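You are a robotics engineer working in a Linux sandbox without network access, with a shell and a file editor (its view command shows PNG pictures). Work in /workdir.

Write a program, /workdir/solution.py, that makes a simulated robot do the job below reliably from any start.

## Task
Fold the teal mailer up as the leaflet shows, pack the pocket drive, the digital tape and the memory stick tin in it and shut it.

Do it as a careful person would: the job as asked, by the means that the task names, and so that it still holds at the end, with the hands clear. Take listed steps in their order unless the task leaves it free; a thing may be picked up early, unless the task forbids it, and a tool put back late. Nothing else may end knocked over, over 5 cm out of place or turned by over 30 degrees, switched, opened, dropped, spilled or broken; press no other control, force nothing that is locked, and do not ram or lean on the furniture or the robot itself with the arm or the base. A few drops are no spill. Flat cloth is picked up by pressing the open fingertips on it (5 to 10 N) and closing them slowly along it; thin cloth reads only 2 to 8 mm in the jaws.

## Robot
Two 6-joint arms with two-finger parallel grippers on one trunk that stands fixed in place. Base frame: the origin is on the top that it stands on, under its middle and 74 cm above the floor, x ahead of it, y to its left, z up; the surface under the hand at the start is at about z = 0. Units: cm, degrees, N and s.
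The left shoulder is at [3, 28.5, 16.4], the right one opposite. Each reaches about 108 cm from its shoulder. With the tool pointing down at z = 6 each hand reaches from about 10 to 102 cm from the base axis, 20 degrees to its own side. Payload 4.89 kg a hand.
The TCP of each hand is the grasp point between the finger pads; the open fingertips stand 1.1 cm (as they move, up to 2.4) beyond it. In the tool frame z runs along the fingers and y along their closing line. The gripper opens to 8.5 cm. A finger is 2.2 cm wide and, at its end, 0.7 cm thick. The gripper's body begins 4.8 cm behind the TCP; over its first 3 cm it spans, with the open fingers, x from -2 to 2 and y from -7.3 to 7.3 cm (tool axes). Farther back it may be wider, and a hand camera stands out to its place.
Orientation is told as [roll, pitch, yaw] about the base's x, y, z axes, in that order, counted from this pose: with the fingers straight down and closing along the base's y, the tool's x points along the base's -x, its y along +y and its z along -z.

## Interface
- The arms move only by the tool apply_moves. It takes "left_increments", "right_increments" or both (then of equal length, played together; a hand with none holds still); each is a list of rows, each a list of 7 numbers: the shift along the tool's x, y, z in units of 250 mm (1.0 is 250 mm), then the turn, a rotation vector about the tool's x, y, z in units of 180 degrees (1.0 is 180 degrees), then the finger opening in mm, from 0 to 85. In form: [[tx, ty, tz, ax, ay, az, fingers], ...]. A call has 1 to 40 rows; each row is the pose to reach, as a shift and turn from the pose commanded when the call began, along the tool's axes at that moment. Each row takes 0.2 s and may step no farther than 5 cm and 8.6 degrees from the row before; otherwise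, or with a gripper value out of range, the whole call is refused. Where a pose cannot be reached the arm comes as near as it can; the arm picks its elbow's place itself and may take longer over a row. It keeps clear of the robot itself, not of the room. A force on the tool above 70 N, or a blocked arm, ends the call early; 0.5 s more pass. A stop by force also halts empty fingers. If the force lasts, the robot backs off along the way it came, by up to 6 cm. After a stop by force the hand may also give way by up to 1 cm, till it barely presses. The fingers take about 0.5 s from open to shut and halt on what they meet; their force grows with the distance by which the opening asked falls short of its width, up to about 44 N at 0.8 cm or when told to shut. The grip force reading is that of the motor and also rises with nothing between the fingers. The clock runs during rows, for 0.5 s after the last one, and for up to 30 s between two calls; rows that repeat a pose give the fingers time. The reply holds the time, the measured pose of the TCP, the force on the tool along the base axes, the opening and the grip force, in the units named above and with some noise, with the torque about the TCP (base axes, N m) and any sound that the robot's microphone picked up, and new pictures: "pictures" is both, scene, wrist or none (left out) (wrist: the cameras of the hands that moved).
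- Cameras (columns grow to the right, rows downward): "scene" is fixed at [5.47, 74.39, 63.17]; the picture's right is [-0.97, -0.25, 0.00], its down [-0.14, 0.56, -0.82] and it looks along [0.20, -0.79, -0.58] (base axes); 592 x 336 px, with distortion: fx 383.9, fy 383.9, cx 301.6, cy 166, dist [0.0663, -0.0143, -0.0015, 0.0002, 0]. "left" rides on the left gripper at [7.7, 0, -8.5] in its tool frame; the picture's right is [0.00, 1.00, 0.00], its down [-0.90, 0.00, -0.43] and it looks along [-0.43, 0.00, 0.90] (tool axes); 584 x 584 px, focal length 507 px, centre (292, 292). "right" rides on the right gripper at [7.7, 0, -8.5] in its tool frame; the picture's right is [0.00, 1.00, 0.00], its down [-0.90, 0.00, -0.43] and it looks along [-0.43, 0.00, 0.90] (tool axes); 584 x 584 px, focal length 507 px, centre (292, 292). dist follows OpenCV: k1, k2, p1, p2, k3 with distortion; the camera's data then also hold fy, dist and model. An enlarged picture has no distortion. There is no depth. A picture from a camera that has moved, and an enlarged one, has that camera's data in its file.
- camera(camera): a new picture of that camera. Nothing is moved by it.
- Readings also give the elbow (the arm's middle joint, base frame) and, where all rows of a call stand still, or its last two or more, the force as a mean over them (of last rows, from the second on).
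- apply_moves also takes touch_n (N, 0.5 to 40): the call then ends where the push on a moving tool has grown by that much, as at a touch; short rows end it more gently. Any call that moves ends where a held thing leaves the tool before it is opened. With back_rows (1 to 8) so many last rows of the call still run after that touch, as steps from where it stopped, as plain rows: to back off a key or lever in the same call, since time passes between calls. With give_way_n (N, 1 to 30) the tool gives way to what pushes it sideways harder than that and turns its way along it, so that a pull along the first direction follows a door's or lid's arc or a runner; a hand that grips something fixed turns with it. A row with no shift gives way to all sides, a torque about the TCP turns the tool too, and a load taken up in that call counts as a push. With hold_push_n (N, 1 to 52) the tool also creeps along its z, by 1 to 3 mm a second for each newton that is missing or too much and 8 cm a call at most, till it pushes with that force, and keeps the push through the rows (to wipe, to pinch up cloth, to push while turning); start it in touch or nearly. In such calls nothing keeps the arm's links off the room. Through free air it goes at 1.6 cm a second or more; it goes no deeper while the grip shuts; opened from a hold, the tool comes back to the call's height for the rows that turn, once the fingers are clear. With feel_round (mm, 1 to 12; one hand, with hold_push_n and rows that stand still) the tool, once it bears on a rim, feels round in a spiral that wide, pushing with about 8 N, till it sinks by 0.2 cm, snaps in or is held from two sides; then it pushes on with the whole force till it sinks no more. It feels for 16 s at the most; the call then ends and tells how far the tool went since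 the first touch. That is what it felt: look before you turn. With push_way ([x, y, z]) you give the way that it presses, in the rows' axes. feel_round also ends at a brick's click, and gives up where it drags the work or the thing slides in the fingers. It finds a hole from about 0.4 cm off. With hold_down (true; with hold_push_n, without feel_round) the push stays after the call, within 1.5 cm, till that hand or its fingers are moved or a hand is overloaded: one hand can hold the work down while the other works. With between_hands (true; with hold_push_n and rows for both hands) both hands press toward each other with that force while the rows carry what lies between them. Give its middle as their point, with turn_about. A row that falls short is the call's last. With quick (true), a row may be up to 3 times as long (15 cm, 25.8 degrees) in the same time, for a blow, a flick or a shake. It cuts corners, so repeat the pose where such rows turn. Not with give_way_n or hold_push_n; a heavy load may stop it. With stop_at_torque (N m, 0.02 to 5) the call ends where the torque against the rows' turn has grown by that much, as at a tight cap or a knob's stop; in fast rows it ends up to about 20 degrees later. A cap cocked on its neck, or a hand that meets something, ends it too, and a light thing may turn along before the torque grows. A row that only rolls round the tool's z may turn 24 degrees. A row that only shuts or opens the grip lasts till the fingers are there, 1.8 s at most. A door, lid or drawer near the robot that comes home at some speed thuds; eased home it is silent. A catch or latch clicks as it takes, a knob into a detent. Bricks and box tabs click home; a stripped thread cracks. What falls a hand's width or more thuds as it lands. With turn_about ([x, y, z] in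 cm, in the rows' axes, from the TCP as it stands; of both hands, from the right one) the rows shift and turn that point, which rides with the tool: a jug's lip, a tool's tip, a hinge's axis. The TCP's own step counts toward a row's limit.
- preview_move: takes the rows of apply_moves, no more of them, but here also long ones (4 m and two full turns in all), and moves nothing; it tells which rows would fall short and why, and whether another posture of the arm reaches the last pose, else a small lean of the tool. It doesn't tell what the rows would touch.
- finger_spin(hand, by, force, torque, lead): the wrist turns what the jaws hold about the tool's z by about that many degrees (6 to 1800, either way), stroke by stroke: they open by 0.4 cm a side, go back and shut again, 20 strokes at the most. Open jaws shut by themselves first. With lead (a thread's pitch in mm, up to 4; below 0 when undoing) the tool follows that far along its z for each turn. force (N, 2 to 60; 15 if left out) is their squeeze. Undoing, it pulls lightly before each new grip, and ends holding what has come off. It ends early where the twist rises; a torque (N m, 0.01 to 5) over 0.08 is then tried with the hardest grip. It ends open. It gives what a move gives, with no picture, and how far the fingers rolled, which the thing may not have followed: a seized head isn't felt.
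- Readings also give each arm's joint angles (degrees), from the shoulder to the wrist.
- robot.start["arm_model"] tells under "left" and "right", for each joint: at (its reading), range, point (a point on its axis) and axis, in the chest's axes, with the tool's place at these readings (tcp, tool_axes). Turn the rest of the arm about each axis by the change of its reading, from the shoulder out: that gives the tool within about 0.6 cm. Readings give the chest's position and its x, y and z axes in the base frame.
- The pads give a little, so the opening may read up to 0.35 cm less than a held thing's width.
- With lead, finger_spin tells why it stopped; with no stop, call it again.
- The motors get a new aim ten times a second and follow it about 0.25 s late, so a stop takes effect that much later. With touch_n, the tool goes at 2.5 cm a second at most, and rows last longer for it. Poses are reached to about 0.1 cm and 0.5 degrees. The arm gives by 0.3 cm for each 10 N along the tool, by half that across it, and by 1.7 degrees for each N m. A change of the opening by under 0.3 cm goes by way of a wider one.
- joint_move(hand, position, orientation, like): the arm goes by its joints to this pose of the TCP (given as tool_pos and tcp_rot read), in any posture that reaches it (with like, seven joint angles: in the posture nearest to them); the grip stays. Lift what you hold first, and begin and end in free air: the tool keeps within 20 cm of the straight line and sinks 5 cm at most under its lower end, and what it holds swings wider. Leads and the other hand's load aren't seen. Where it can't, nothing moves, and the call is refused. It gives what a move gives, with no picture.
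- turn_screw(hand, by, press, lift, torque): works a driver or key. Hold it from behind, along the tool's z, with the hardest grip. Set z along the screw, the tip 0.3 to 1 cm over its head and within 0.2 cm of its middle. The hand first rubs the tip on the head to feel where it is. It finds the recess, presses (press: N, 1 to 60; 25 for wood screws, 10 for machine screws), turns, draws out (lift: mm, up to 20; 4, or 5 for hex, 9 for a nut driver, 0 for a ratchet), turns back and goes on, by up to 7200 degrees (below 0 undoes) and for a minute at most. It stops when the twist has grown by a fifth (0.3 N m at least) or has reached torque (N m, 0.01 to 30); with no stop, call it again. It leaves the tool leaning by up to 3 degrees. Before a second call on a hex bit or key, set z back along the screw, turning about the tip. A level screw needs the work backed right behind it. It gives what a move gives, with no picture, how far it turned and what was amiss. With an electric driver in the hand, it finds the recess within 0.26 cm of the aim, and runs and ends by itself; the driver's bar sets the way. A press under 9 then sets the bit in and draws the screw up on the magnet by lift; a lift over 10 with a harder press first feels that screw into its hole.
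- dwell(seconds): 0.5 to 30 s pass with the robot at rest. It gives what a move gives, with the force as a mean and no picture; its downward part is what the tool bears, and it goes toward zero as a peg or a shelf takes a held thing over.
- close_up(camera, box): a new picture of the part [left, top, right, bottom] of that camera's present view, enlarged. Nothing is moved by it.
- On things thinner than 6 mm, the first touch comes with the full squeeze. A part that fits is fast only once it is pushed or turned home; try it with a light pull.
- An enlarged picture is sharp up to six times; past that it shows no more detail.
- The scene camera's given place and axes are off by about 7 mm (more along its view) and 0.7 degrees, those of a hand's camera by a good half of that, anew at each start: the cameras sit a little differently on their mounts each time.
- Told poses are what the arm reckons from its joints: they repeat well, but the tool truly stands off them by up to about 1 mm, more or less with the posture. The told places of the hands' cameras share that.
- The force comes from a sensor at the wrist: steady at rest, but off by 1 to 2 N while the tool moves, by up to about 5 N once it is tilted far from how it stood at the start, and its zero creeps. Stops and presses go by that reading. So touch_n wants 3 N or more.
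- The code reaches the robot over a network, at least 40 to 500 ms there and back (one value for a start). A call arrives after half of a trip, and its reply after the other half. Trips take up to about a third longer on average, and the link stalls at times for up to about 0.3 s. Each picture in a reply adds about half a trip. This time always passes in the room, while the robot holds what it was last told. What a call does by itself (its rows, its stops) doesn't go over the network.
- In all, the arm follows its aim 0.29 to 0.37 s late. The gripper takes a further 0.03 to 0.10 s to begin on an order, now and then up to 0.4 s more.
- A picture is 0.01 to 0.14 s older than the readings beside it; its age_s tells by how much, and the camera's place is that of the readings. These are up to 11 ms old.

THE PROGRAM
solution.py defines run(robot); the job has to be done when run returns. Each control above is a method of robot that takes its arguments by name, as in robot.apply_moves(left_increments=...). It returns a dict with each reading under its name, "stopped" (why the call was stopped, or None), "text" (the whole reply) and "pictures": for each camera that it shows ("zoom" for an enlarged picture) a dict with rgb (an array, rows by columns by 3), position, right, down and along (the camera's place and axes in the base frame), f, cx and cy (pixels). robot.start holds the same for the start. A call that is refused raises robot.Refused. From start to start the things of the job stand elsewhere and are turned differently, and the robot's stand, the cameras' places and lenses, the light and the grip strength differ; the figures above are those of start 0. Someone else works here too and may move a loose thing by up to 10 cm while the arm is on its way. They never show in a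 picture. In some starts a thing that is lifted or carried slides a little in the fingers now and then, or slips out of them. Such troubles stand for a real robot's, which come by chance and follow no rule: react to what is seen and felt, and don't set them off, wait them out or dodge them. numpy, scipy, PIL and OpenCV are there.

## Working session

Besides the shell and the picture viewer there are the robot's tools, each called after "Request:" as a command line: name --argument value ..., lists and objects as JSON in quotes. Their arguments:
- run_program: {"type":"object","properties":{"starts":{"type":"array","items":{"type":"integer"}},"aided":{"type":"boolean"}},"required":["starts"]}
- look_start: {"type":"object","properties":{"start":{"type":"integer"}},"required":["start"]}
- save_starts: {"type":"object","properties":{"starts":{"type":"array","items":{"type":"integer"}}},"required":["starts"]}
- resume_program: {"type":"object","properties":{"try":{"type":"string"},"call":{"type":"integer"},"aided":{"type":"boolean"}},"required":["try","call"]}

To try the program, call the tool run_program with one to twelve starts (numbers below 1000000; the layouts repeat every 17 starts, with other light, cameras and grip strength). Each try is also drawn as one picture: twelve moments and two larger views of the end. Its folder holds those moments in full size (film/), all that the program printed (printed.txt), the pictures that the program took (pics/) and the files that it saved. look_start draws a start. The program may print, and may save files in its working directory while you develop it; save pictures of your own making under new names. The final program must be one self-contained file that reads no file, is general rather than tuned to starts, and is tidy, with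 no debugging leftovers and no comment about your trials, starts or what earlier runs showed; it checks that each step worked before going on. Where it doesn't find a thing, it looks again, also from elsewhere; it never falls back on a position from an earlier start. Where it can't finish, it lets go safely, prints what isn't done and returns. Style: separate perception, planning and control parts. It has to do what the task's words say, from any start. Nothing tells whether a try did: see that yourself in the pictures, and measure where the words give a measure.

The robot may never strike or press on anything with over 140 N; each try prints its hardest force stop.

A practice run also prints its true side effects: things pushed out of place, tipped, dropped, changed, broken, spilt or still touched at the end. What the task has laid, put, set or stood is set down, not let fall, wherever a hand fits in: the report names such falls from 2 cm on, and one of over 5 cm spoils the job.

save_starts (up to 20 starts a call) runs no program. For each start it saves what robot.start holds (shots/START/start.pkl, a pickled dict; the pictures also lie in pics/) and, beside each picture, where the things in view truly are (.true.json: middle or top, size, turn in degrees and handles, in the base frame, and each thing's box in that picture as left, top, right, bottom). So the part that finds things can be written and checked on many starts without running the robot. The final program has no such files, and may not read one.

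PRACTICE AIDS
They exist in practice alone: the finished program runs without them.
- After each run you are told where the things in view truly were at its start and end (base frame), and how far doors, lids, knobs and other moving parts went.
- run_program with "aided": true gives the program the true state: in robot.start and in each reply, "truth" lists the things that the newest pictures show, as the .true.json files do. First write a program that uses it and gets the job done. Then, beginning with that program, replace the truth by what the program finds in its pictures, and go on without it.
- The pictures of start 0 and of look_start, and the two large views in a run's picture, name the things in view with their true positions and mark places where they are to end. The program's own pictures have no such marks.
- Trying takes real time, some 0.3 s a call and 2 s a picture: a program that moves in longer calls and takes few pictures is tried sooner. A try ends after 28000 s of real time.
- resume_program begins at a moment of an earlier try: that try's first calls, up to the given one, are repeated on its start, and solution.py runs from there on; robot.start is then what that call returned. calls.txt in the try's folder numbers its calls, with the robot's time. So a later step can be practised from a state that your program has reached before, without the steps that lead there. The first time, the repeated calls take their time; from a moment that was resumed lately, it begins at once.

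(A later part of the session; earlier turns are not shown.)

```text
truly, at the start (base frame, cm): teal mailer middle [18.9, -13.9, 0.2], turned -73.0 degrees; pocket drive middle [9.5, 24.1, 1.3], turned -83.0 degrees; teal mailer inside top [19.3, -13.8, 0.3], turned -73.0 degrees; digital tape middle [18.0, 25.1, 1.3], turned -83.0 degrees; memory stick tin middle [26.4, 26.1, 1.4], turned -83.0 degrees; leaflet middle [61.8, -11.2, 13.3], turned -91.0 degrees; teal mailer tuck flap middle [46.1, -5.6, 0.2], turned to -0.0 degrees (shut 90.0, open 0.0); orange t-shirt middle [48.0, 38.9, 4.0], its own corners (two of the hem, then the upper outer ends) [[47.5, 30.8, 0.7], [45.7, 38.4, 0.6], [57.8, 40.5, 0.6], [40.7, 32.8, 0.8]], the middle of its top edge [53.3, 48.1, 0.7], 17% lying open; shirt basket middle [49.0, 38.0, 3.0], turned -90.0 degrees; teal mailer right lid wing middle [40.7, -19.2, 0.2], turned to 0.0 degrees (shut 90.0, open 0.0); teal mailer lid middle [37.3, -8.3, 0.2], turned to -0.0 degrees (shut 90.0, open 0.0); teal mailer left lid wing middle [34.1, 2.6, 0.2], turned to 0.0 degrees (shut 90.0, open 0.0); teal mailer back wall middle [28.2, -11.1, 0.2], turned to -0.0 degrees (shut 90.0, open 0.0); teal mailer right back ear middle [31.6, -22.9, 0.2], turned to 0.0 degrees (shut 90.0, open 0.0); teal mailer left back ear middle [24.5, 0.6, 0.2], turned to 0.0 degrees (shut 90.0, open 0.0); teal mailer right outer wall middle [22.8, -26.7, 0.2], turned to 0.0 degrees (shut 90.0, open 0.0)
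truly, at the end (base frame, cm): teal mailer right wall top middle [26.2, -22.9, 7.3], turned to 87.3 degrees (shut 90.0, open 0.0); teal mailer lid middle [26.3, -13.4, 7.1], turned to 90.7 degrees (shut 90.0, open 0.0); teal mailer right lid wing middle [26.3, -22.0, 4.4], turned to 93.3 degrees (shut 90.0, open 0.0); teal mailer left wall top middle [26.3, -3.9, 7.3], turned to 89.1 degrees (shut 90.0, open 0.0); teal mailer right outer wall middle [26.2, -23.3, 3.7], turned to 89.6 degrees (shut 90.0, open 0.0); teal mailer right inner wall middle [26.2, -22.5, 3.8], turned to 92.2 degrees (shut 90.0, open 0.0); teal mailer left lid wing middle [26.3, -4.8, 4.4], turned to 91.7 degrees (shut 90.0, open 0.0); teal mailer back wall middle [32.3, -13.4, 3.7], turned to 91.1 degrees (shut 90.0, open 0.0); teal mailer left outer wall middle [26.3, -3.6, 3.7], turned to 89.6 degrees (shut 90.0, open 0.0); teal mailer tuck flap middle [20.3, -13.4, 3.7], turned to 89.0 degrees (shut 90.0, open 0.0); teal mailer front wall middle [20.0, -13.4, 3.7], turned to 89.2 degrees (shut 90.0, open 0.0); teal mailer left inner wall middle [26.3, -4.3, 3.8], turned to 90.3 degrees (shut 90.0, open 0.0)
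truly, parts that move: teal mailer tuck flap turns from 90 (shut) to 0 (open) degrees: -0 at the start, -0 to 112.9 on the way, 89 at the end; teal mailer right lid wing turns from 90 (shut) to 0 (open) degrees: 0 at the start, 0 to 161.8 on the way, 93.3 at the end; teal mailer lid turns from 90 (shut) to 0 (open) degrees: -0 at the start, -3 to 90.7 on the way, 90.7 at the end; teal mailer left lid wing turns from 90 (shut) to 0 (open) degrees: 0 at the start, 0 to 159.2 on the way, 91.7 at the end; teal mailer back wall turns from 90 (shut) to 0 (open) degrees: -0 at the start, -0 to 151.7 on the way, 91.1 at the end; teal mailer right back ear turns from 90 (shut) to 0 (open) degrees: 0 at the start, -41 to 142.7 on the way, 89.6 at the end; teal mailer left back ear turns from 90 (shut) to 0 (open) degrees: 0 at the start, -41 to 145 on the way, 89.6 at the end; teal mailer right outer wall turns from 90 (shut) to 0 (open) degrees: 0 at the start, -0.1 to 90.4 on the way, 89.6 at the end
The mailer is packed and shut.

start 109: the program ran to its end; ended at 714 s after 300 calls; force stops 0; side effects: none; picture: runs/047_start109/film.png
truly, at the start (base frame, cm): teal mailer middle [19.6, -12.7, 0.2], turned -78.0 degrees; pocket drive middle [7.8, 25.3, 1.3], turned -84.0 degrees; teal mailer inside top [20.0, -12.6, 0.3], turned -78.0 degrees; digital tape middle [16.4, 26.2, 1.3], turned -84.0 degrees; memory stick tin middle [24.7, 27.0, 1.4], turned -84.0 degrees; leaflet middle [62.0, -7.1, 13.3], turned -89.0 degrees; teal mailer tuck flap middle [47.3, -6.5, 0.2], turned to -0.0 degrees (shut 90.0, open 0.0); orange t-shirt middle [48.0, 38.9, 4.0], its own corners (two of the hem, then the upper outer ends) [[47.6, 30.8, 0.7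], [45.7, 38.4, 0.6], [57.8, 40.5, 0.6], [40.7, 32.8, 0.8]], the middle of its top edge [53.3, 48.1, 0.7], 17% lying open; shirt basket middle [49.0, 38.0, 3.0], turned -90.0 degrees; teal mailer lid middle [38.4, -8.5, 0.2], turned to -0.0 degrees (shut 90.0, open 0.0); teal mailer left lid wing middle [35.9, 2.6, 0.2], turned to 0.0 degrees (shut 90.0, open 0.0); teal mailer right lid wing middle [40.8, -19.6, 0.2], turned to 0.0 degrees (shut 90.0, open 0.0); teal mailer back wall middle [29.1, -10.6, 0.2], turned to -0.0 degrees (shut 90.0, open 0.0); teal mailer left back ear middle [26.3, 1.4, 0.2], turned to 0.0 degrees (shut 90.0, open 0.0); teal mailer right back ear middle [31.6, -22.6, 0.2], turned to 0.0 degrees (shut 90.0, open 0.0)
truly, at the end (base frame, cm): teal mailer right wall top middle [27.1, -18.5, 7.3], turned to 86.6 degrees (shut 90.0, open 0.0); teal mailer left wall top middle [25.1, 0.5, 7.3], turned to 88.3 degrees (shut 90.0, open 0.0); teal mailer right lid wing middle [27.1, -17.6, 4.4], turned to 91.4 degrees (shut 90.0, open 0.0); teal mailer right outer wall middle [27.2, -18.8, 3.7], turned to 89.6 degrees (shut 90.0, open 0.0); teal mailer right inner wall middle [27.1, -18.1, 3.8], turned to 92.8 degrees (shut 90.0, open 0.0); teal mailer lid middle [26.2, -9.0, 7.0], turned to 90.9 degrees (shut 90.0, open 0.0); teal mailer left lid wing middle [25.3, -0.4, 4.4], turned to 90.8 degrees (shut 90.0, open 0.0); teal mailer left outer wall middle [25.1, 0.8, 3.7], turned to 89.6 degrees (shut 90.0, open 0.0); teal mailer left inner wall middle [25.2, 0.1, 3.8], turned to 91.1 degrees (shut 90.0, open 0.0)
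truly, parts that move: teal mailer tuck flap turns from 90 (shut) to 0 (open) degrees: -0 at the start, -0 to 115.8 on the way, 88.8 at the end; teal mailer lid turns from 90 (shut) to 0 (open) degrees: -0 at the start, -3 to 90.9 on the way, 90.9 at the end; teal mailer left lid wing turns from 90 (shut) to 0 (open) degrees: 0 at the start, 0 to 158.1 on the way, 90.8 at the end; teal mailer right lid wing turns from 90 (shut) to 0 (open) degrees: 0 at the start, 0 to 158.9 on the way, 91.4 at the end; teal mailer back wall turns from 90 (shut) to 0 (open) degrees: -0 at the start, -0 to 152.5 on the way, 91.1 at the end; teal mailer left back ear turns from 90 (shut) to 0 (open) degrees: 0 at the start, -43.9 to 143.1 on the way, 89.6 at the end; teal mailer right back ear turns from 90 (shut) to 0 (open) degrees: 0 at the start, -43.9 to 143.3 on the way, 89.6 at the end; teal mailer right outer wall turns from 90 (shut) to 0 (open) degrees: 0 at the start, -0.1 to 90.4 on the way, 89.6 at the end
The mailer is packed and shut.

start 110: the program ran to its end; ended at 811 s after 350 calls; force stops 1, the hardest at 70 N; side effects: none; picture: runs/047_start110/film.png
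truly, at the start (base frame, cm): teal mailer middle [15.8, -12.8, 0.2], turned -79.0 degrees; pocket drive middle [8.3, 27.4, 1.3], turned -101.0 degrees; teal mailer inside top [16.2, -12.7, 0.3], turned -79.0 degrees; digital tape middle [16.8, 25.8, 1.3], turned -101.0 degrees; memory stick tin middle [25.0, 24.2, 1.4], turned -101.0 degrees; leaflet middle [62.0, -6.0, 13.3], turned -89.0 degrees; teal mailer tuck flap middle [43.8, -7.5, 0.2], turned to -0.0 degrees (shut 90.0, open 0.0); teal mailer left lid wing middle [32.7, 2.0, 0.2], turned to 0.0 degrees (shut 90.0, open 0.0); teal mailer lid middle [34.7, -9.2, 0.2], turned to -0.0 degrees (shut 90.0, open 0.0); teal mailer right lid wing middle [36.9, -20.4, 0.2], turned to 0.0 degrees (shut 90.0, open 0.0)
truly, at the end (base frame, cm): teal mailer right wall top middle [26.5, -21.4, 7.3], turned to 85.5 degrees (shut 90.0, open 0.0); teal mailer left wall top middle [26.5, -2.4, 7.3], turned to 89.1 degrees (shut 90.0, open 0.0); teal mailer lid middle [26.5, -11.9, 7.1], turned to 90.3 degrees (shut 90.0, open 0.0); teal mailer right lid wing middle [26.5, -20.5, 4.4], turned to 92.3 degrees (shut 90.0, open 0.0); teal mailer right outer wall middle [26.5, -21.8, 3.7], turned to 89.6 degrees (shut 90.0, open 0.0); teal mailer right inner wall middle [26.5, -21.1, 3.8], turned to 93.9 degrees (shut 90.0, open 0.0); teal mailer left lid wing middle [26.6, -3.3, 4.4], turned to 91.7 degrees (shut 90.0, open 0.0); teal mailer left outer wall middle [26.5, -2.1, 3.7], turned to 89.6 degrees (shut 90.0, open 0.0); teal mailer left inner wall middle [26.5, -2.8, 3.8], turned to 90.3 degrees (shut 90.0, open 0.0); teal mailer tuck flap middle [20.6, -11.9, 3.8], turned to 89.4 degrees (shut 90.0, open 0.0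); teal mailer back wall middle [32.6, -11.9, 3.7], turned to 91.1 degrees (shut 90.0, open 0.0); teal mailer front wall middle [20.3, -11.9, 3.7], turned to 89.2 degrees (shut 90.0, open 0.0)
truly, parts that move: teal mailer tuck flap turns from 90 (shut) to 0 (open) degrees: -0 at the start, -0 to 114.6 on the way, 89.4 at the end; teal mailer left lid wing turns from 90 (shut) to 0 (open) degrees: 0 at the start, 0 to 159.7 on the way, 91.7 at the end; teal mailer lid turns from 90 (shut) to 0 (open) degrees: -0 at the start, -3.1 to 90.3 on the way, 90.3 at the end; teal mailer right lid wing turns from 90 (shut) to 0 (open) degrees: 0 at the start, 0 to 160.8 on the way, 92.3 at the end; teal mailer back wall turns from 90 (shut) to 0 (open) degrees: -0 at the start, -0.2 to 150.5 on the way, 91.1 at the end; teal mailer right back ear turns from 90 (shut) to 0 (open) degrees: 0 at the start, -36.3 to 141.4 on the way, 89.6 at the end; teal mailer right outer wall turns from 90 (shut) to 0 (open) degrees: 0 at the start, -0.2 to 90.4 on the way, 89.6 at the end; teal mailer left back ear turns from 90 (shut) to 0 (open) degrees: 0 at the start, -36.3 to 143 on the way, 89.6 at the end
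Trying to fold the right side wall: the card jolted the holding hand.
The mailer is packed and shut.

start 111: the program ran to its end; ended at 901 s after 322 calls; force stops 0; side effects: none; picture: runs/047_start111/film.png
truly, at the start (base frame, cm): teal mailer middle [20.0, -6.7, 0.2], turned -96.0 degrees; pocket drive middle [7.9, 28.3, 1.3], turned -89.0 degrees; teal mailer inside top [20.4, -6.7, 0.3], turned -96.0 degrees; digital tape middle [16.5, 28.4, 1.3], turned -89.0 degrees; memory stick tin middle [24.9, 28.6, 1.4], turned -89.0 degrees; teal mailer left lid wing middle [40.4, 2.5, 0.2], turned to 0.0 degrees (shut 90.0, open 0.0); teal mailer left back ear middle [30.9, 4.5, 0.2], turned to 0.0 degrees (shut 90.0, open 0.0); teal mailer lid middle [39.2, -8.8, 0.2], turned to -0.0 degrees (shut 90.0, open 0.0); teal mailer back wall middle [29.7, -7.7, 0.2], turned to -0.0 degrees (shut 90.0, open 0.0); leaflet middle [62.5, -9.0, 13.3], turned -90.0 degrees; teal mailer left outer wall middle [21.5, 6.7, 0.2], turned to 0.0 degrees (shut 90.0, open 0.0); teal mailer left wall top middle [21.9, 10.5, 0.2], turned to 0.0 degrees (shut 90.0, open 0.0); teal mailer tuck flap middle [48.3, -9.8, 0.2], turned to -0.0 degrees (shut 90.0, open 0.0); teal mailer left inner wall middle [22.4, 14.3, 0.2], turned to 0.0 degrees (shut 90.0, open 0.0); teal mailer right lid wing middle [37.9, -20.1, 0.2], turned to 0.0 degrees (shut 90.0, open 0.0); teal mailer left front ear middle [11.9, 6.6, 0.2], turned to -0.0 degrees (shut 90.0, open 0.0)
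truly, at the end (base frame, cm): teal mailer right wall top middle [26.3, -21.5, 7.3], turned to 86.9 degrees (shut 90.0, open 0.0); teal mailer left wall top middle [26.3, -2.5, 7.3], turned to 86.7 degrees (shut 90.0, open 0.0); teal mailer lid middle [26.3, -12.0, 7.1], turned to 90.7 degrees (shut 90.0, open 0.0); teal mailer right lid wing middle [26.4, -20.7, 4.4], turned to 90.0 degrees (shut 90.0, open 0.0); teal mailer right outer wall middle [26.3, -21.8, 3.7], turned to 89.6 degrees (shut 90.0, open 0.0); teal mailer right inner wall middle [26.3, -21.1, 3.8], turned to 92.6 degrees (shut 90.0, open 0.0); teal mailer left lid wing middle [26.4, -3.3, 4.4], turned to 90.3 degrees (shut 90.0, open 0.0); teal mailer left outer wall middle [26.3, -2.1, 3.7], turned to 89.6 degrees (shut 90.0, open 0.0); teal mailer left inner wall middle [26.3, -2.8, 3.8], turned to 92.7 degrees (shut 90.0, open 0.0); teal mailer back wall middle [32.4, -12.0, 3.7], turned to 91.1 degrees (shut 90.0, open 0.0); teal mailer tuck flap middle [20.4, -12.0, 3.7], turned to 89.0 degrees (shut 90.0, open 0.0); teal mailer front wall middle [20.1, -12.0, 3.7], turned to 89.2 degrees (shut 90.0, open 0.0)
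truly, parts that move: teal mailer left lid wing turns from 90 (shut) to 0 (open) degrees: 0 at the start, 0 to 156.3 on the way, 90.3 at the end; teal mailer left back ear turns from 90 (shut) to 0 (open) degrees: 0 at the start, -41.5 to 140.9 on the way, 89.6 at the end; teal mailer lid turns from 90 (shut) to 0 (open) degrees: -0 at the start, -3.2 to 90.7 on the way, 90.7 at the end; teal mailer back wall turns from 90 (shut) to 0 (open) degrees: -0 at the start, -0 to 151.8 on the way, 91.1 at the end; teal mailer left outer wall turns from 90 (shut) to 0 (open) degrees: 0 at the start, 0 to 90.4 on the way, 89.6 at the end; teal mailer left wall top turns from 90 (shut) to 0 (open) degrees: 0 at the start, -0.7 to 91.9 on the way, 86.7 at the end; teal mailer tuck flap turns from 90 (shut) to 0 (open) degrees: -0 at the start, -0 to 116.7 on the way, 89 at the end; teal mailer left inner wall turns from 90 (shut) to 0 (open) degrees: 0 at the start, -0.2 to 135.6 on the way, 92.7 at the end
The mailer is packed and shut.

start 113: the program ran to its end; ended at 832 s after 321 calls; force stops 0; side effects: none; picture: runs/047_start113/film.png
truly, at the start (base frame, cm): teal mailer middle [18.0, -6.8, 0.2], turned -96.0 degrees; pocket drive middle [7.8, 27.0, 1.3], turned -97.0 degrees; digital tape middle [16.3, 26.0, 1.3], turned -97.0 degrees; memory stick tin middle [24.7, 25.0, 1.4], turned -97.0 degrees; orange t-shirt middle [48.0, 38.9, 4.0], its own corners (two of the hem, then the upper outer ends) [[47.6, 30.8, 0.7], [45.7, 38.4, 0.6], [57.8, 40.5, 0.6], [40.7, 32.8, 0.8]], the middle of its top edge [53.3, 48.1, 0.7], 17% lying open; leaflet middle [62.2, -8.6, 13.3], turned -89.0 degrees; shirt basket middle [49.0, 38.0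, 3.0], turned -90.0 degrees; teal mailer left lid wing middle [38.4, 2.3, 0.2], turned to 0.0 degrees (shut 90.0, open 0.0); teal mailer tuck flap middle [46.2, -10.0, 0.2], turned to -0.0 degrees (shut 90.0, open 0.0); teal mailer lid middle [37.1, -9.0, 0.2], turned to -0.0 degrees (shut 90.0, open 0.0); teal mailer left back ear middle [28.9, 4.3, 0.2], turned to 0.0 degrees (shut 90.0, open 0.0); teal mailer back wall middle [27.7, -7.9, 0.2], turned to -0.0 degrees (shut 90.0, open 0.0); teal mailer right lid wing middle [35.9, -20.2, 0.2], turned to 0.0 degrees (shut 90.0, open 0.0); teal mailer left outer wall middle [19.5, 6.5, 0.2], turned to 0.0 degrees (shut 90.0, open 0.0); teal mailer left inner wall middle [20.4, 14.2, 0.2], turned to 0.0 degrees (shut 90.0, open 0.0); teal mailer right back ear middle [26.1, -20.1, 0.2], turned to 0.0 degrees (shut 90.0, open 0.0)
truly, at the end (base frame, cm): teal mailer right wall top middle [28.5, -21.6, 7.3], turned to 87.2 degrees (shut 90.0, open 0.0); teal mailer left wall top middle [26.5, -2.6, 7.3], turned to 88.8 degrees (shut 90.0, open 0.0); teal mailer lid middle [27.5, -12.1, 7.1], turned to 90.5 degrees (shut 90.0, open 0.0); teal mailer right lid wing middle [28.5, -20.7, 4.4], turned to 90.0 degrees (shut 90.0, open 0.0); teal mailer right outer wall middle [28.6, -21.9, 3.7], turned to 89.6 degrees (shut 90.0, open 0.0); teal mailer right inner wall middle [28.5, -21.2, 3.8], turned to 92.2 degrees (shut 90.0, open 0.0); teal mailer left lid wing middle [26.7, -3.4, 4.4], turned to 89.8 degrees (shut 90.0, open 0.0); teal mailer left outer wall middle [26.5, -2.3, 3.7], turned to 89.6 degrees (shut 90.0, open 0.0); teal mailer left inner wall middle [26.6, -3.0, 3.8], turned to 90.7 degrees (shut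 90.0, open 0.0); teal mailer tuck flap middle [21.7, -12.7, 3.7], turned to 89.1 degrees (shut 90.0, open 0.0); teal mailer front wall middle [21.4, -12.7, 3.7], turned to 89.2 degrees (shut 90.0, open 0.0); teal mailer back wall middle [33.6, -11.4, 3.7], turned to 91.1 degrees (shut 90.0, open 0.0)
truly, parts that move: teal mailer left lid wing turns from 90 (shut) to 0 (open) degrees: 0 at the start, 0 to 156.1 on the way, 89.8 at the end; teal mailer tuck flap turns from 90 (shut) to 0 (open) degrees: -0 at the start, -0 to 118.9 on the way, 89.1 at the end; teal mailer lid turns from 90 (shut) to 0 (open) degrees: -0 at the start, -2.9 to 90.5 on the way, 90.5 at the end; teal mailer left back ear turns from 90 (shut) to 0 (open) degrees: 0 at the start, -44.9 to 141.6 on the way, 89.6 at the end; teal mailer back wall turns from 90 (shut) to 0 (open) degrees: -0 at the start, -0 to 152.7 on the way, 91.1 at the end; teal mailer right lid wing turns from 90 (shut) to 0 (open) degrees: 0 at the start, 0 to 156.1 on the way, 90 at the end; teal mailer left outer wall turns from 90 (shut) to 0 (open) degrees: 0 at the start, 0 to 90.4 on the way, 89.6 at the end; teal mailer left inner wall turns from 90 (shut) to 0 (open) degrees: 0 at the start, -0.3 to 134.6 on the way, 90.7 at the end
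The mailer is packed and shut.

start 118: the program ran to its end; ended at 799 s after 321 calls; force stops 0; side effects: none; picture: runs/047_start118/film.png
truly, at the start (base frame, cm): teal mailer middle [16.2, -11.6, 0.2], turned -100.0 degrees; pocket drive middle [8.8, 27.8, 1.3], turned -90.0 degrees; teal mailer inside top [16.6, -11.7, 0.3], turned -100.0 degrees; digital tape middle [17.4, 27.8, 1.3], turned -90.0 degrees; memory stick tin middle [25.8, 27.8, 1.4], turned -90.0 degrees; orange t-shirt middle [48.0, 38.9, 4.0], its own corners (two of the hem, then the upper outer ends) [[47.6, 30.8, 0.7], [45.7, 38.4, 0.6], [57.8, 40.5, 0.6], [40.7, 32.8, 0.8]], the middle of its top edge [53.3, 48.1, 0.7], 17% lying open; shirt basket middle [49.0, 38.0, 3.0], turned -90.0 degrees; teal mailer left lid wing middle [37.2, -3.7, 0.2], turned to 0.0 degrees (shut 90.0, open 0.0); teal mailer left back ear middle [27.8, -1.1, 0.2], turned to 0.0 degrees (shut 90.0, open 0.0); leaflet middle [61.9, -10.8, 13.3], turned -88.0 degrees; teal mailer left inner wall middle [19.8, 9.2, 0.2], turned to 0.0 degrees (shut 90.0, open 0.0); teal mailer left wall top middle [19.2, 5.4, 0.2], turned to 0.0 degrees (shut 90.0, open 0.0); teal mailer left outer wall middle [18.5, 1.6, 0.2], turned to 0.0 degrees (shut 90.0, open 0.0); teal mailer lid middle [35.2, -14.9, 0.2], turned to -0.0 degrees (shut 90.0, open 0.0); teal mailer back wall middle [25.8, -13.2, 0.2], turned to -0.0 degrees (shut 90.0, open 0.0); teal mailer tuck flap middle [44.2, -16.4, 0.2], turned to -0.0 degrees (shut 90.0, open 0.0)
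truly, at the end (base frame, cm): teal mailer right wall top middle [26.1, -20.0, 7.3], turned to 87.5 degrees (shut 90.0, open 0.0); teal mailer left wall top middle [26.2, -0.9, 7.3], turned to 88.2 degrees (shut 90.0, open 0.0); teal mailer right lid wing middle [26.2, -19.0, 4.4], turned to 93.1 degrees (shut 90.0, open 0.0); teal mailer lid middle [26.2, -10.5, 7.1], turned to 90.7 degrees (shut 90.0, open 0.0); teal mailer right outer wall middle [26.1, -20.3, 3.7], turned to 89.6 degrees (shut 90.0, open 0.0); teal mailer right inner wall middle [26.1, -19.6, 3.8], turned to 91.9 degrees (shut 90.0, open 0.0); teal mailer left lid wing middle [26.3, -1.9, 4.4], turned to 94.0 degrees (shut 90.0, open 0.0); teal mailer left outer wall middle [26.2, -0.6, 3.7], turned to 89.6 degrees (shut 90.0, open 0.0); teal mailer left inner wall middle [26.2, -1.3, 3.8], turned to 91.2 degrees (shut 90.0, open 0.0); teal mailer back wall middle [32.3, -10.5, 3.7], turned to 91.1 degrees (shut 90.0, open 0.0); teal mailer tuck flap middle [20.3, -10.4, 3.7], turned to 89.0 degrees (shut 90.0, open 0.0); teal mailer front wall middle [20.0, -10.4, 3.7], turned to 89.2 degrees (shut 90.0, open 0.0)
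truly, parts that move: teal mailer left lid wing turns from 90 (shut) to 0 (open) degrees: 0 at the start, 0 to 163.1 on the way, 94 at the end; teal mailer left back ear turns from 90 (shut) to 0 (open) degrees: 0 at the start, -41.2 to 143.9 on the way, 89.6 at the end; teal mailer left inner wall turns from 90 (shut) to 0 (open) degrees: 0 at the start, -0.2 to 134.4 on the way, 91.2 at the end; teal mailer left wall top turns from 90 (shut) to 0 (open) degrees: 0 at the start, -0.9 to 91.8 on the way, 88.2 at the end; teal mailer left outer wall turns from 90 (shut) to 0 (open) degrees: 0 at the start, 0 to 90.4 on the way, 89.6 at the end; teal mailer lid turns from 90 (shut) to 0 (open) degrees: -0 at the start, -3.5 to 90.7 on the way, 90.7 at the end; teal mailer back wall turns from 90 (shut) to 0 (open) degrees: -0 at the start, -0 to 151.7 on the way, 91.1 at the end; teal mailer tuck flap turns from 90 (shut) to 0 (open) degrees: -0 at the start, -0 to 113.6 on the way, 89 at the end
The mailer is packed and shut.
```

```bash
cd /workdir; cp solution.py dev/solution_047.py; ls runs/047_start200 runs/047_start200/pics | head -150 | tr '\n' ' '; cat dev/mont.py; tail -5 runs/047_start200/calls.txt
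```

```text
runs/047_start200: calls.txt film film.png pics printed.txt solution.py  runs/047_start200/pics: 000_left.json 000_left.png 000_right.json 000_right.png 000_scene.json 000_scene.png 002_left.json 002_left.png 003_right.json 003_right.png 006_left.json 006_left.png 007_right.json 007_right.png 009_left.json 009_left.png 010_right.json 010_right.png 013_left.json 013_left.png 014_right.json 014_right.png 016_left.json 016_left.png 020_left.json 020_left.png 036_left.json 036_left.png 037_right.json 037_right.png 040_left.json 040_left.png 047_left.json 047_left.png 048_right.json 048_right.png 050_right.json 050_right.png 053_right.json 053_right.png 077_left.json 077_left.png 078_right.json 078_right.png 081_right.json 081_right.png 087_left.json 087_left.png 088_right.json 088_right.png 090_right.json 090_right.png 094_right.json 094_right.png 104_left.json 104_left.png 105_right.json 105_right.png 107_left.json 107_left.png 111_left.json 111_left.png 122_left.json 122_left.png 123_right.json 123_right.png 126_right.json 126_right.png 131_left.json 131_left.png 132_right.json 132_right.png 135_right.json 135_right.png 138_right.json 138_right.png 154_left.json 154_left.png 155_right.json 155_right.png 157_right.json 157_right.png 160_right.json 160_right.png 189_left.json 189_left.png 190_right.json 190_right.png 193_right.json 193_right.png 198_left.json 198_left.png 199_right.json 199_right.png 201_left.json 201_left.png 231_left.json 231_left.png 232_right.json 232_right.png 235_right.json 235_right.png 240_left.json 240_left.png 241_right.json 241_right.png 244_right.json 244_right.png 251_left.json 251_left.png 253_left.json 253_left.png 259_left.json 259_left.png 260_right.json 260_right.png 264_right.json 264_right.png 270_left.json 270_left.png 272_left.json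 272_left.png 279_left.json 279_left.png 280_right.json 280_right.png 283_right.json 283_right.png 290_left.json 290_left.png 291_right.json 291_right.png 293_left.json 293_left.png 294_right.json 294_right.png 297_left.json 297_left.png 298_right.json 298_right.png 300_left.json #!/usr/bin/env python3
"""mont.py out cols width [r]file...  (prefix r: rotate by 180)"""
import sys, cv2, numpy as np, os
out, cols, w = sys.argv[1], int(sys.argv[2]), int(sys.argv[3])
ims=[]
for f in sys.argv[4:]:
    rot = f.startswith('r:')
    if rot: f=f[2:]
    im=cv2.imread(f)
    if rot: im=im[::-1,::-1].copy()
    im=cv2.resize(im,(w,int(im.shape[0]*w/im.shape[1])),interpolation=cv2.INTER_AREA if w<im.shape[1] else cv2.INTER_CUBIC)
    cv2.putText(im,os.path.basename(f)[:-4],(4,16),0,0.5,(0,255,255),1)
    ims.append(im)
rows=[]
for i in range(0,len(ims),cols):
    r=ims[i:i+cols]; h=max(x.shape[0] for x in r)
    r=[np.pad(x,((0,h-x.shape[0]),(0,0),(0,0))) for x in r]+[np.zeros((h,w,3),np.uint8)]*(cols-len(r))
    rows.append(np.hstack(r))
cv2.imwrite(out,np.vstack(rows))
356 898.1 s dwell
357 899.9 s apply_moves
358 904.2 s apply_moves
359 904.5 s camera
360 904.9 s camera
```

View /workdir/runs/047_start200/film.png

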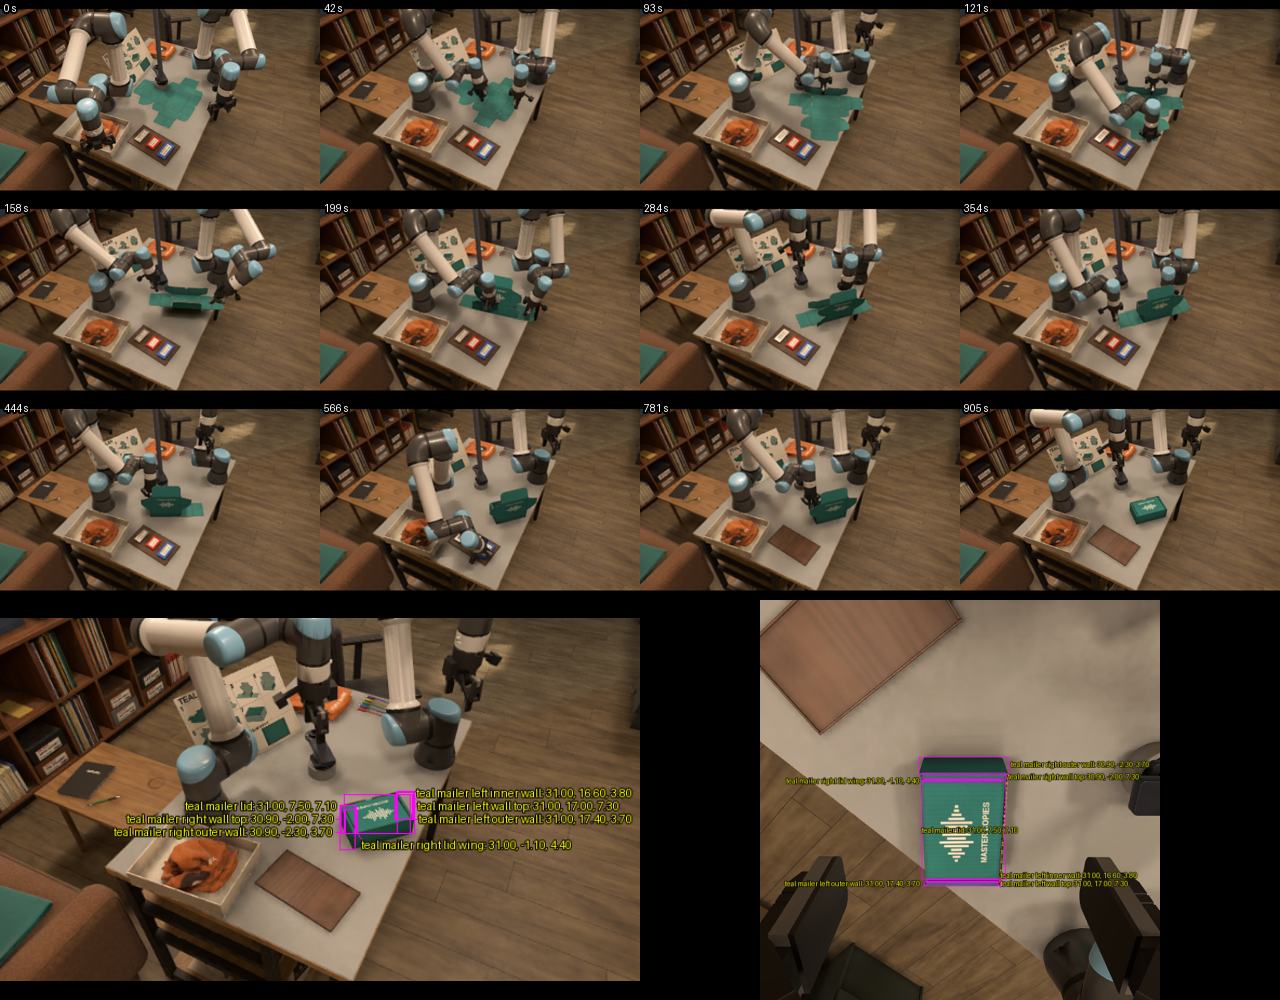

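```bash
cd /workdir && cat > dev/final_views.py <<'E'
import sys, glob, cv2, numpy as np, os
run=sys.argv[1]
def crop(f,tag):
    im=cv2.imread(f); b,g,r=[im[...,k].astype(float)+4 for k in range(3)]
    t=((g>1.3*r)&(g>0.92*b)).astype(np.uint8)
    n,l,st,c=cv2.connectedComponentsWithStats(t); k=1+np.argmax(st[1:,4]); x,y=np.clip(c[k].astype(int),130,584-130)
    im=im[y-130:y+130,x-130:x+130].copy(); cv2.putText(im,tag,(3,15),0,0.5,(0,255,255),1); return im
ims=[]
for d in sorted(glob.glob(f'runs/{run}_start*')):
    fs=sorted(glob.glob(d+'/pics/*_left.png')+glob.glob(d+'/pics/*_right.png'))
    s=d.split('start')[1]
    ims.append(np.hstack([crop(fs[-4],s+' open'),crop(fs[-1],s+' end')]))
while len(ims)%3: ims.append(np.zeros_like(ims[0]))
cv2.imwrite(f'tmp/final_{run}.png',np.vstack([np.hstack(ims[i:i+3]) for i in range(0,len(ims),3)]))
E
python dev/final_views.py 047
```

```text
(no output)
```

View /workdir/tmp/final_047.png

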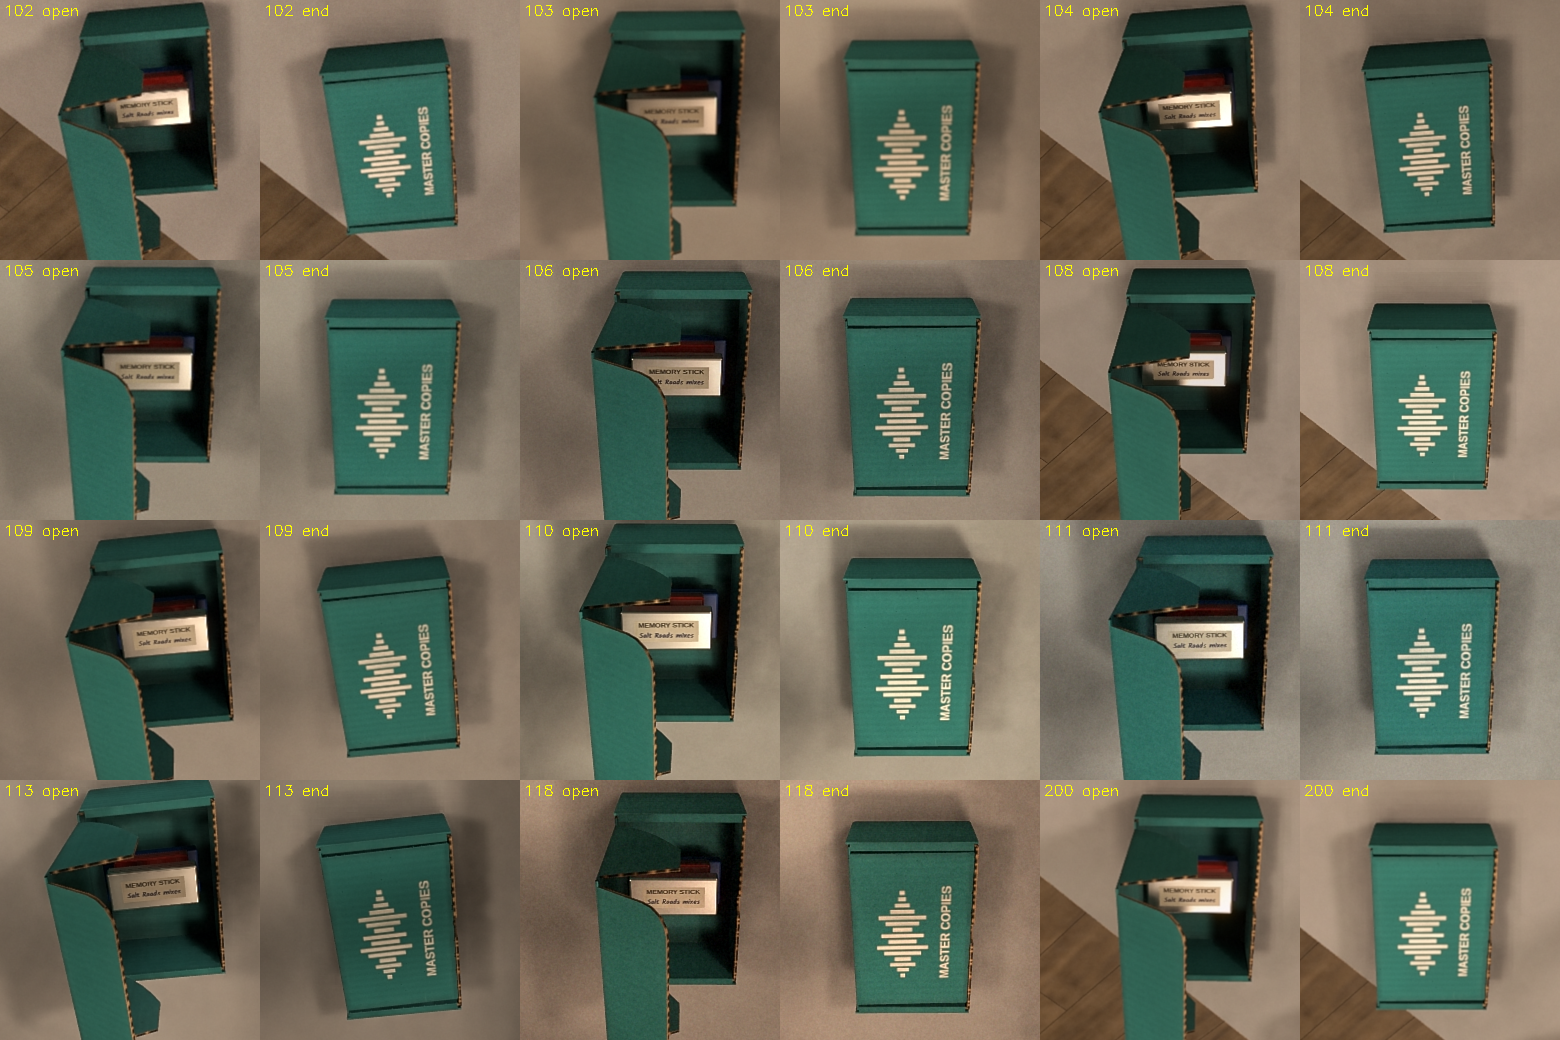

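Request:
run_program --starts '[107,112,114,116,117,217,1003,1005,1009,5003,5008,5010]'

```text
start 107: the program ran to its end; ended at 869 s after 332 calls; force stops 0; side effects: none; picture: runs/048_start107/film.png
truly, at the start (base frame, cm): teal mailer middle [17.7, -5.7, 0.2], turned -60.0 degrees; pocket drive middle [8.1, 27.9, 1.3], turned -88.0 degrees; teal mailer inside top [18.1, -5.4, 0.3], turned -60.0 degrees; digital tape middle [16.7, 28.2, 1.3], turned -88.0 degrees; memory stick tin middle [25.1, 28.5, 1.4], turned -88.0 degrees; teal mailer lid middle [34.3, 4.1, 0.2], turned to -0.0 degrees (shut 90.0, open 0.0); teal mailer tuck flap middle [42.2, 8.7, 0.2], turned to -0.0 degrees (shut 90.0, open 0.0); teal mailer right lid wing middle [40.1, -5.7, 0.2], turned to 0.0 degrees (shut 90.0, open 0.0); teal mailer left lid wing middle [28.6, 13.9, 0.2], turned to 0.0 degrees (shut 90.0, open 0.0); teal mailer back wall middle [26.1, -0.7, 0.2], turned to -0.0 degrees (shut 90.0, open 0.0); teal mailer right back ear middle [32.2, -11.4, 0.2], turned to 0.0 degrees (shut 90.0, open 0.0); leaflet middle [62.5, -10.9, 13.3], turned -91.0 degrees; teal mailer left back ear middle [19.8, 9.8, 0.2], turned to 0.0 degrees (shut 90.0, open 0.0); teal mailer right outer wall middle [24.5, -17.2, 0.2], turned to 0.0 degrees (shut 90.0, open 0.0); teal mailer left outer wall middle [10.9, 5.9, 0.2], turned to 0.0 degrees (shut 90.0, open 0.0); teal mailer right wall top middle [26.4, -20.6, 0.2], turned to 0.0 degrees (shut 90.0, open 0.0)
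truly, at the end (base frame, cm): teal mailer right wall top middle [26.3, -21.5, 7.3], turned to 87.7 degrees (shut 90.0, open 0.0); teal mailer left wall top middle [26.4, -2.5, 7.3], turned to 88.6 degrees (shut 90.0, open 0.0); teal mailer lid middle [26.4, -12.0, 7.2], turned to 89.9 degrees (shut 90.0, open 0.0); teal mailer right lid wing middle [26.4, -20.6, 4.5], turned to 93.5 degrees (shut 90.0, open 0.0); teal mailer right outer wall middle [26.3, -21.9, 3.7], turned to 89.6 degrees (shut 90.0, open 0.0); teal mailer right inner wall middle [26.3, -21.2, 3.8], turned to 91.7 degrees (shut 90.0, open 0.0); teal mailer left lid wing middle [26.5, -3.4, 4.5], turned to 91.9 degrees (shut 90.0, open 0.0); teal mailer left outer wall middle [26.4, -2.2, 3.7], turned to 89.6 degrees (shut 90.0, open 0.0); teal mailer left inner wall middle [26.4, -2.9, 3.8], turned to 90.9 degrees (shut 90.0, open 0.0); teal mailer tuck flap middle [20.5, -12.0, 3.8], turned to 89.8 degrees (shut 90.0, open 0.0); teal mailer back wall middle [32.5, -12.0, 3.7], turned to 91.1 degrees (shut 90.0, open 0.0); teal mailer front wall middle [20.2, -12.0, 3.7], turned to 89.2 degrees (shut 90.0, open 0.0)
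truly, parts that move: teal mailer lid turns from 90 (shut) to 0 (open) degrees: -0 at the start, -3.7 to 89.9 on the way, 89.9 at the end; teal mailer tuck flap turns from 90 (shut) to 0 (open) degrees: -0 at the start, -0 to 115.6 on the way, 89.8 at the end; teal mailer right lid wing turns from 90 (shut) to 0 (open) degrees: 0 at the start, 0 to 161.9 on the way, 93.5 at the end; teal mailer left lid wing turns from 90 (shut) to 0 (open) degrees: 0 at the start, 0 to 159.2 on the way, 91.9 at the end; teal mailer back wall turns from 90 (shut) to 0 (open) degrees: -0 at the start, -0 to 152.1 on the way, 91.1 at the end; teal mailer right back ear turns from 90 (shut) to 0 (open) degrees: 0 at the start, -42.5 to 143.4 on the way, 89.6 at the end; teal mailer left back ear turns from 90 (shut) to 0 (open) degrees: 0 at the start, -42.5 to 143.6 on the way, 89.6 at the end; teal mailer right outer wall turns from 90 (shut) to 0 (open) degrees: 0 at the start, -0.1 to 90.4 on the way, 89.6 at the end
The mailer is packed and shut.

start 112: the program ran to its end; ended at 790 s after 322 calls; force stops 0; side effects: none; picture: runs/048_start112/film.png
truly, at the start (base frame, cm): teal mailer middle [19.5, -13.2, 0.2], turned -55.0 degrees; pocket drive middle [8.8, 25.8, 1.3], turned -91.0 degrees; teal mailer inside top [19.8, -13.0, 0.3], turned -55.0 degrees; digital tape middle [17.4, 25.7, 1.3], turned -91.0 degrees; memory stick tin middle [25.8, 25.6, 1.4], turned -91.0 degrees; leaflet middle [61.1, -14.6, 13.3], turned -93.0 degrees; orange t-shirt middle [48.0, 38.9, 4.0], its own corners (two of the hem, then the upper outer ends) [[47.6, 30.8, 0.7], [45.7, 38.4, 0.6], [57.8, 40.5, 0.6], [40.7, 32.8, 0.8]], the middle of its top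 edge [53.3, 48.1, 0.7], 17% lying open; shirt basket middle [49.0, 38.0, 3.0], turned -90.0 degrees; teal mailer right lid wing middle [41.8, -11.4, 0.2], turned to 0.0 degrees (shut 90.0, open 0.0); teal mailer tuck flap middle [42.7, 3.2, 0.2], turned to -0.0 degrees (shut 90.0, open 0.0); teal mailer lid middle [35.2, -2.1, 0.2], turned to -0.0 degrees (shut 90.0, open 0.0); teal mailer right back ear middle [34.4, -17.7, 0.2], turned to 0.0 degrees (shut 90.0, open 0.0); teal mailer back wall middle [27.5, -7.6, 0.2], turned to -0.0 degrees (shut 90.0, open 0.0); teal mailer left lid wing middle [28.7, 7.2, 0.2], turned to 0.0 degrees (shut 90.0, open 0.0); teal mailer right outer wall middle [27.2, -24.2, 0.2], turned to 0.0 degrees (shut 90.0, open 0.0)
truly, at the end (base frame, cm): teal mailer right wall top middle [28.5, -17.2, 7.3], turned to 87.0 degrees (shut 90.0, open 0.0); teal mailer left wall top middle [26.8, 1.8, 7.3], turned to 87.4 degrees (shut 90.0, open 0.0); teal mailer right lid wing middle [28.5, -16.2, 4.4], turned to 94.1 degrees (shut 90.0, open 0.0); teal mailer left lid wing middle [26.9, 0.9, 4.4], turned to 90.2 degrees (shut 90.0, open 0.0); teal mailer right outer wall middle [28.6, -17.5, 3.7], turned to 89.6 degrees (shut 90.0, open 0.0); teal mailer right inner wall middle [28.5, -16.8, 3.8], turned to 92.4 degrees (shut 90.0, open 0.0); teal mailer left outer wall middle [26.7, 2.1, 3.7], turned to 89.6 degrees (shut 90.0, open 0.0); teal mailer left inner wall middle [26.8, 1.4, 3.8], turned to 92.1 degrees (shut 90.0, open 0.0); teal mailer lid middle [27.7, -7.7, 7.0], turned to 91.1 degrees (shut 90.0, open 0.0)
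truly, parts that move: teal mailer right lid wing turns from 90 (shut) to 0 (open) degrees: 0 at the start, 0 to 163.5 on the way, 94.1 at the end; teal mailer tuck flap turns from 90 (shut) to 0 (open) degrees: -0 at the start, -0 to 115.5 on the way, 88.5 at the end; teal mailer lid turns from 90 (shut) to 0 (open) degrees: -0 at the start, -3.5 to 91.1 on the way, 91.1 at the end; teal mailer right back ear turns from 90 (shut) to 0 (open) degrees: 0 at the start, -46.2 to 142.4 on the way, 89.6 at the end; teal mailer back wall turns from 90 (shut) to 0 (open) degrees: -0 at the start, -0 to 153.1 on the way, 91.1 at the end; teal mailer left lid wing turns from 90 (shut) to 0 (open) degrees: 0 at the start, 0 to 157.1 on the way, 90.2 at the end; teal mailer right outer wall turns from 90 (shut) to 0 (open) degrees: 0 at the start, -0.1 to 90.4 on the way, 89.6 at the end; teal mailer front wall turns from 90 (shut) to 0 (open) degrees: 0 at the start, 0 to 155 on the way, 89.2 at the end
The mailer is packed and shut.

start 114: the program ran to its end; ended at 807 s after 309 calls; force stops 0; side effects: none; picture: runs/048_start114/film.png
truly, at the start (base frame, cm): teal mailer middle [18.6, -12.4, 0.2], turned -83.0 degrees; pocket drive middle [8.9, 25.3, 1.3], turned -82.0 degrees; teal mailer inside top [19.0, -12.3, 0.3], turned -83.0 degrees; digital tape middle [17.4, 26.5, 1.3], turned -82.0 degrees; memory stick tin middle [25.8, 27.6, 1.4], turned -82.0 degrees; orange t-shirt middle [48.0, 38.9, 4.0], its own corners (two of the hem, then the upper outer ends) [[47.6, 30.8, 0.7], [45.7, 38.4, 0.6], [57.8, 40.5, 0.6], [40.7, 32.8, 0.8]], the middle of its top edge [53.3, 48.1, 0.7], 17% lying open; leaflet middle [62.0, -7.8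, 13.3], turned -91.0 degrees; shirt basket middle [49.0, 38.0, 3.0], turned -90.0 degrees; teal mailer tuck flap middle [46.8, -8.8, 0.2], turned to -0.0 degrees (shut 90.0, open 0.0); teal mailer left lid wing middle [36.3, 1.3, 0.2], turned to 0.0 degrees (shut 90.0, open 0.0); teal mailer lid middle [37.7, -10.0, 0.2], turned to -0.0 degrees (shut 90.0, open 0.0); teal mailer left back ear middle [26.6, 1.0, 0.2], turned to 0.0 degrees (shut 90.0, open 0.0); teal mailer back wall middle [28.2, -11.2, 0.2], turned to -0.0 degrees (shut 90.0, open 0.0); teal mailer right lid wing middle [39.1, -21.3, 0.2], turned to 0.0 degrees (shut 90.0, open 0.0); teal mailer left outer wall middle [16.9, 0.9, 0.2], turned to 0.0 degrees (shut 90.0, open 0.0); teal mailer right back ear middle [29.6, -23.3, 0.2], turned to 0.0 degrees (shut 90.0, open 0.0)
truly, at the end (base frame, cm): teal mailer right wall top middle [26.0, -21.7, 7.3], turned to 87.2 degrees (shut 90.0, open 0.0); teal mailer left wall top middle [26.2, -2.6, 7.3], turned to 89.7 degrees (shut 90.0, open 0.0); teal mailer lid middle [26.1, -12.1, 7.1], turned to 90.6 degrees (shut 90.0, open 0.0); teal mailer right lid wing middle [26.1, -20.7, 4.4], turned to 93.6 degrees (shut 90.0, open 0.0); teal mailer right outer wall middle [26.0, -22.0, 3.7], turned to 89.6 degrees (shut 90.0, open 0.0); teal mailer right inner wall middle [26.0, -21.3, 3.8], turned to 92.2 degrees (shut 90.0, open 0.0); teal mailer left lid wing middle [26.3, -3.6, 4.4], turned to 92.6 degrees (shut 90.0, open 0.0); teal mailer left outer wall middle [26.2, -2.3, 3.7], turned to 89.6 degrees (shut 90.0, open 0.0); teal mailer left inner wall middle [26.2, -3.0, 3.8], turned to 89.7 degrees (shut 90.0, open 0.0); teal mailer back wall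 middle [32.2, -12.2, 3.7], turned to 91.1 degrees (shut 90.0, open 0.0); teal mailer tuck flap middle [20.2, -12.1, 3.7], turned to 89.0 degrees (shut 90.0, open 0.0); teal mailer front wall middle [19.9, -12.1, 3.7], turned to 89.2 degrees (shut 90.0, open 0.0)
truly, parts that move: teal mailer tuck flap turns from 90 (shut) to 0 (open) degrees: -0 at the start, -0 to 116.1 on the way, 89 at the end; teal mailer left lid wing turns from 90 (shut) to 0 (open) degrees: 0 at the start, 0 to 160 on the way, 92.6 at the end; teal mailer lid turns from 90 (shut) to 0 (open) degrees: -0 at the start, -3.7 to 90.6 on the way, 90.6 at the end; teal mailer left back ear turns from 90 (shut) to 0 (open) degrees: 0 at the start, -44.3 to 143.4 on the way, 89.6 at the end; teal mailer back wall turns from 90 (shut) to 0 (open) degrees: -0 at the start, -0 to 152.5 on the way, 91.1 at the end; teal mailer right lid wing turns from 90 (shut) to 0 (open) degrees: 0 at the start, 0 to 161.8 on the way, 93.6 at the end; teal mailer left outer wall turns from 90 (shut) to 0 (open) degrees: 0 at the start, 0 to 90.4 on the way, 89.6 at the end; teal mailer right back ear turns from 90 (shut) to 0 (open) degrees: 0 at the start, -44.3 to 144.3 on the way, 89.6 at the end
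The mailer is packed and shut.

start 116: the program ran to its end; ended at 914 s after 329 calls; force stops 0; side effects: none; picture: runs/048_start116/film.png
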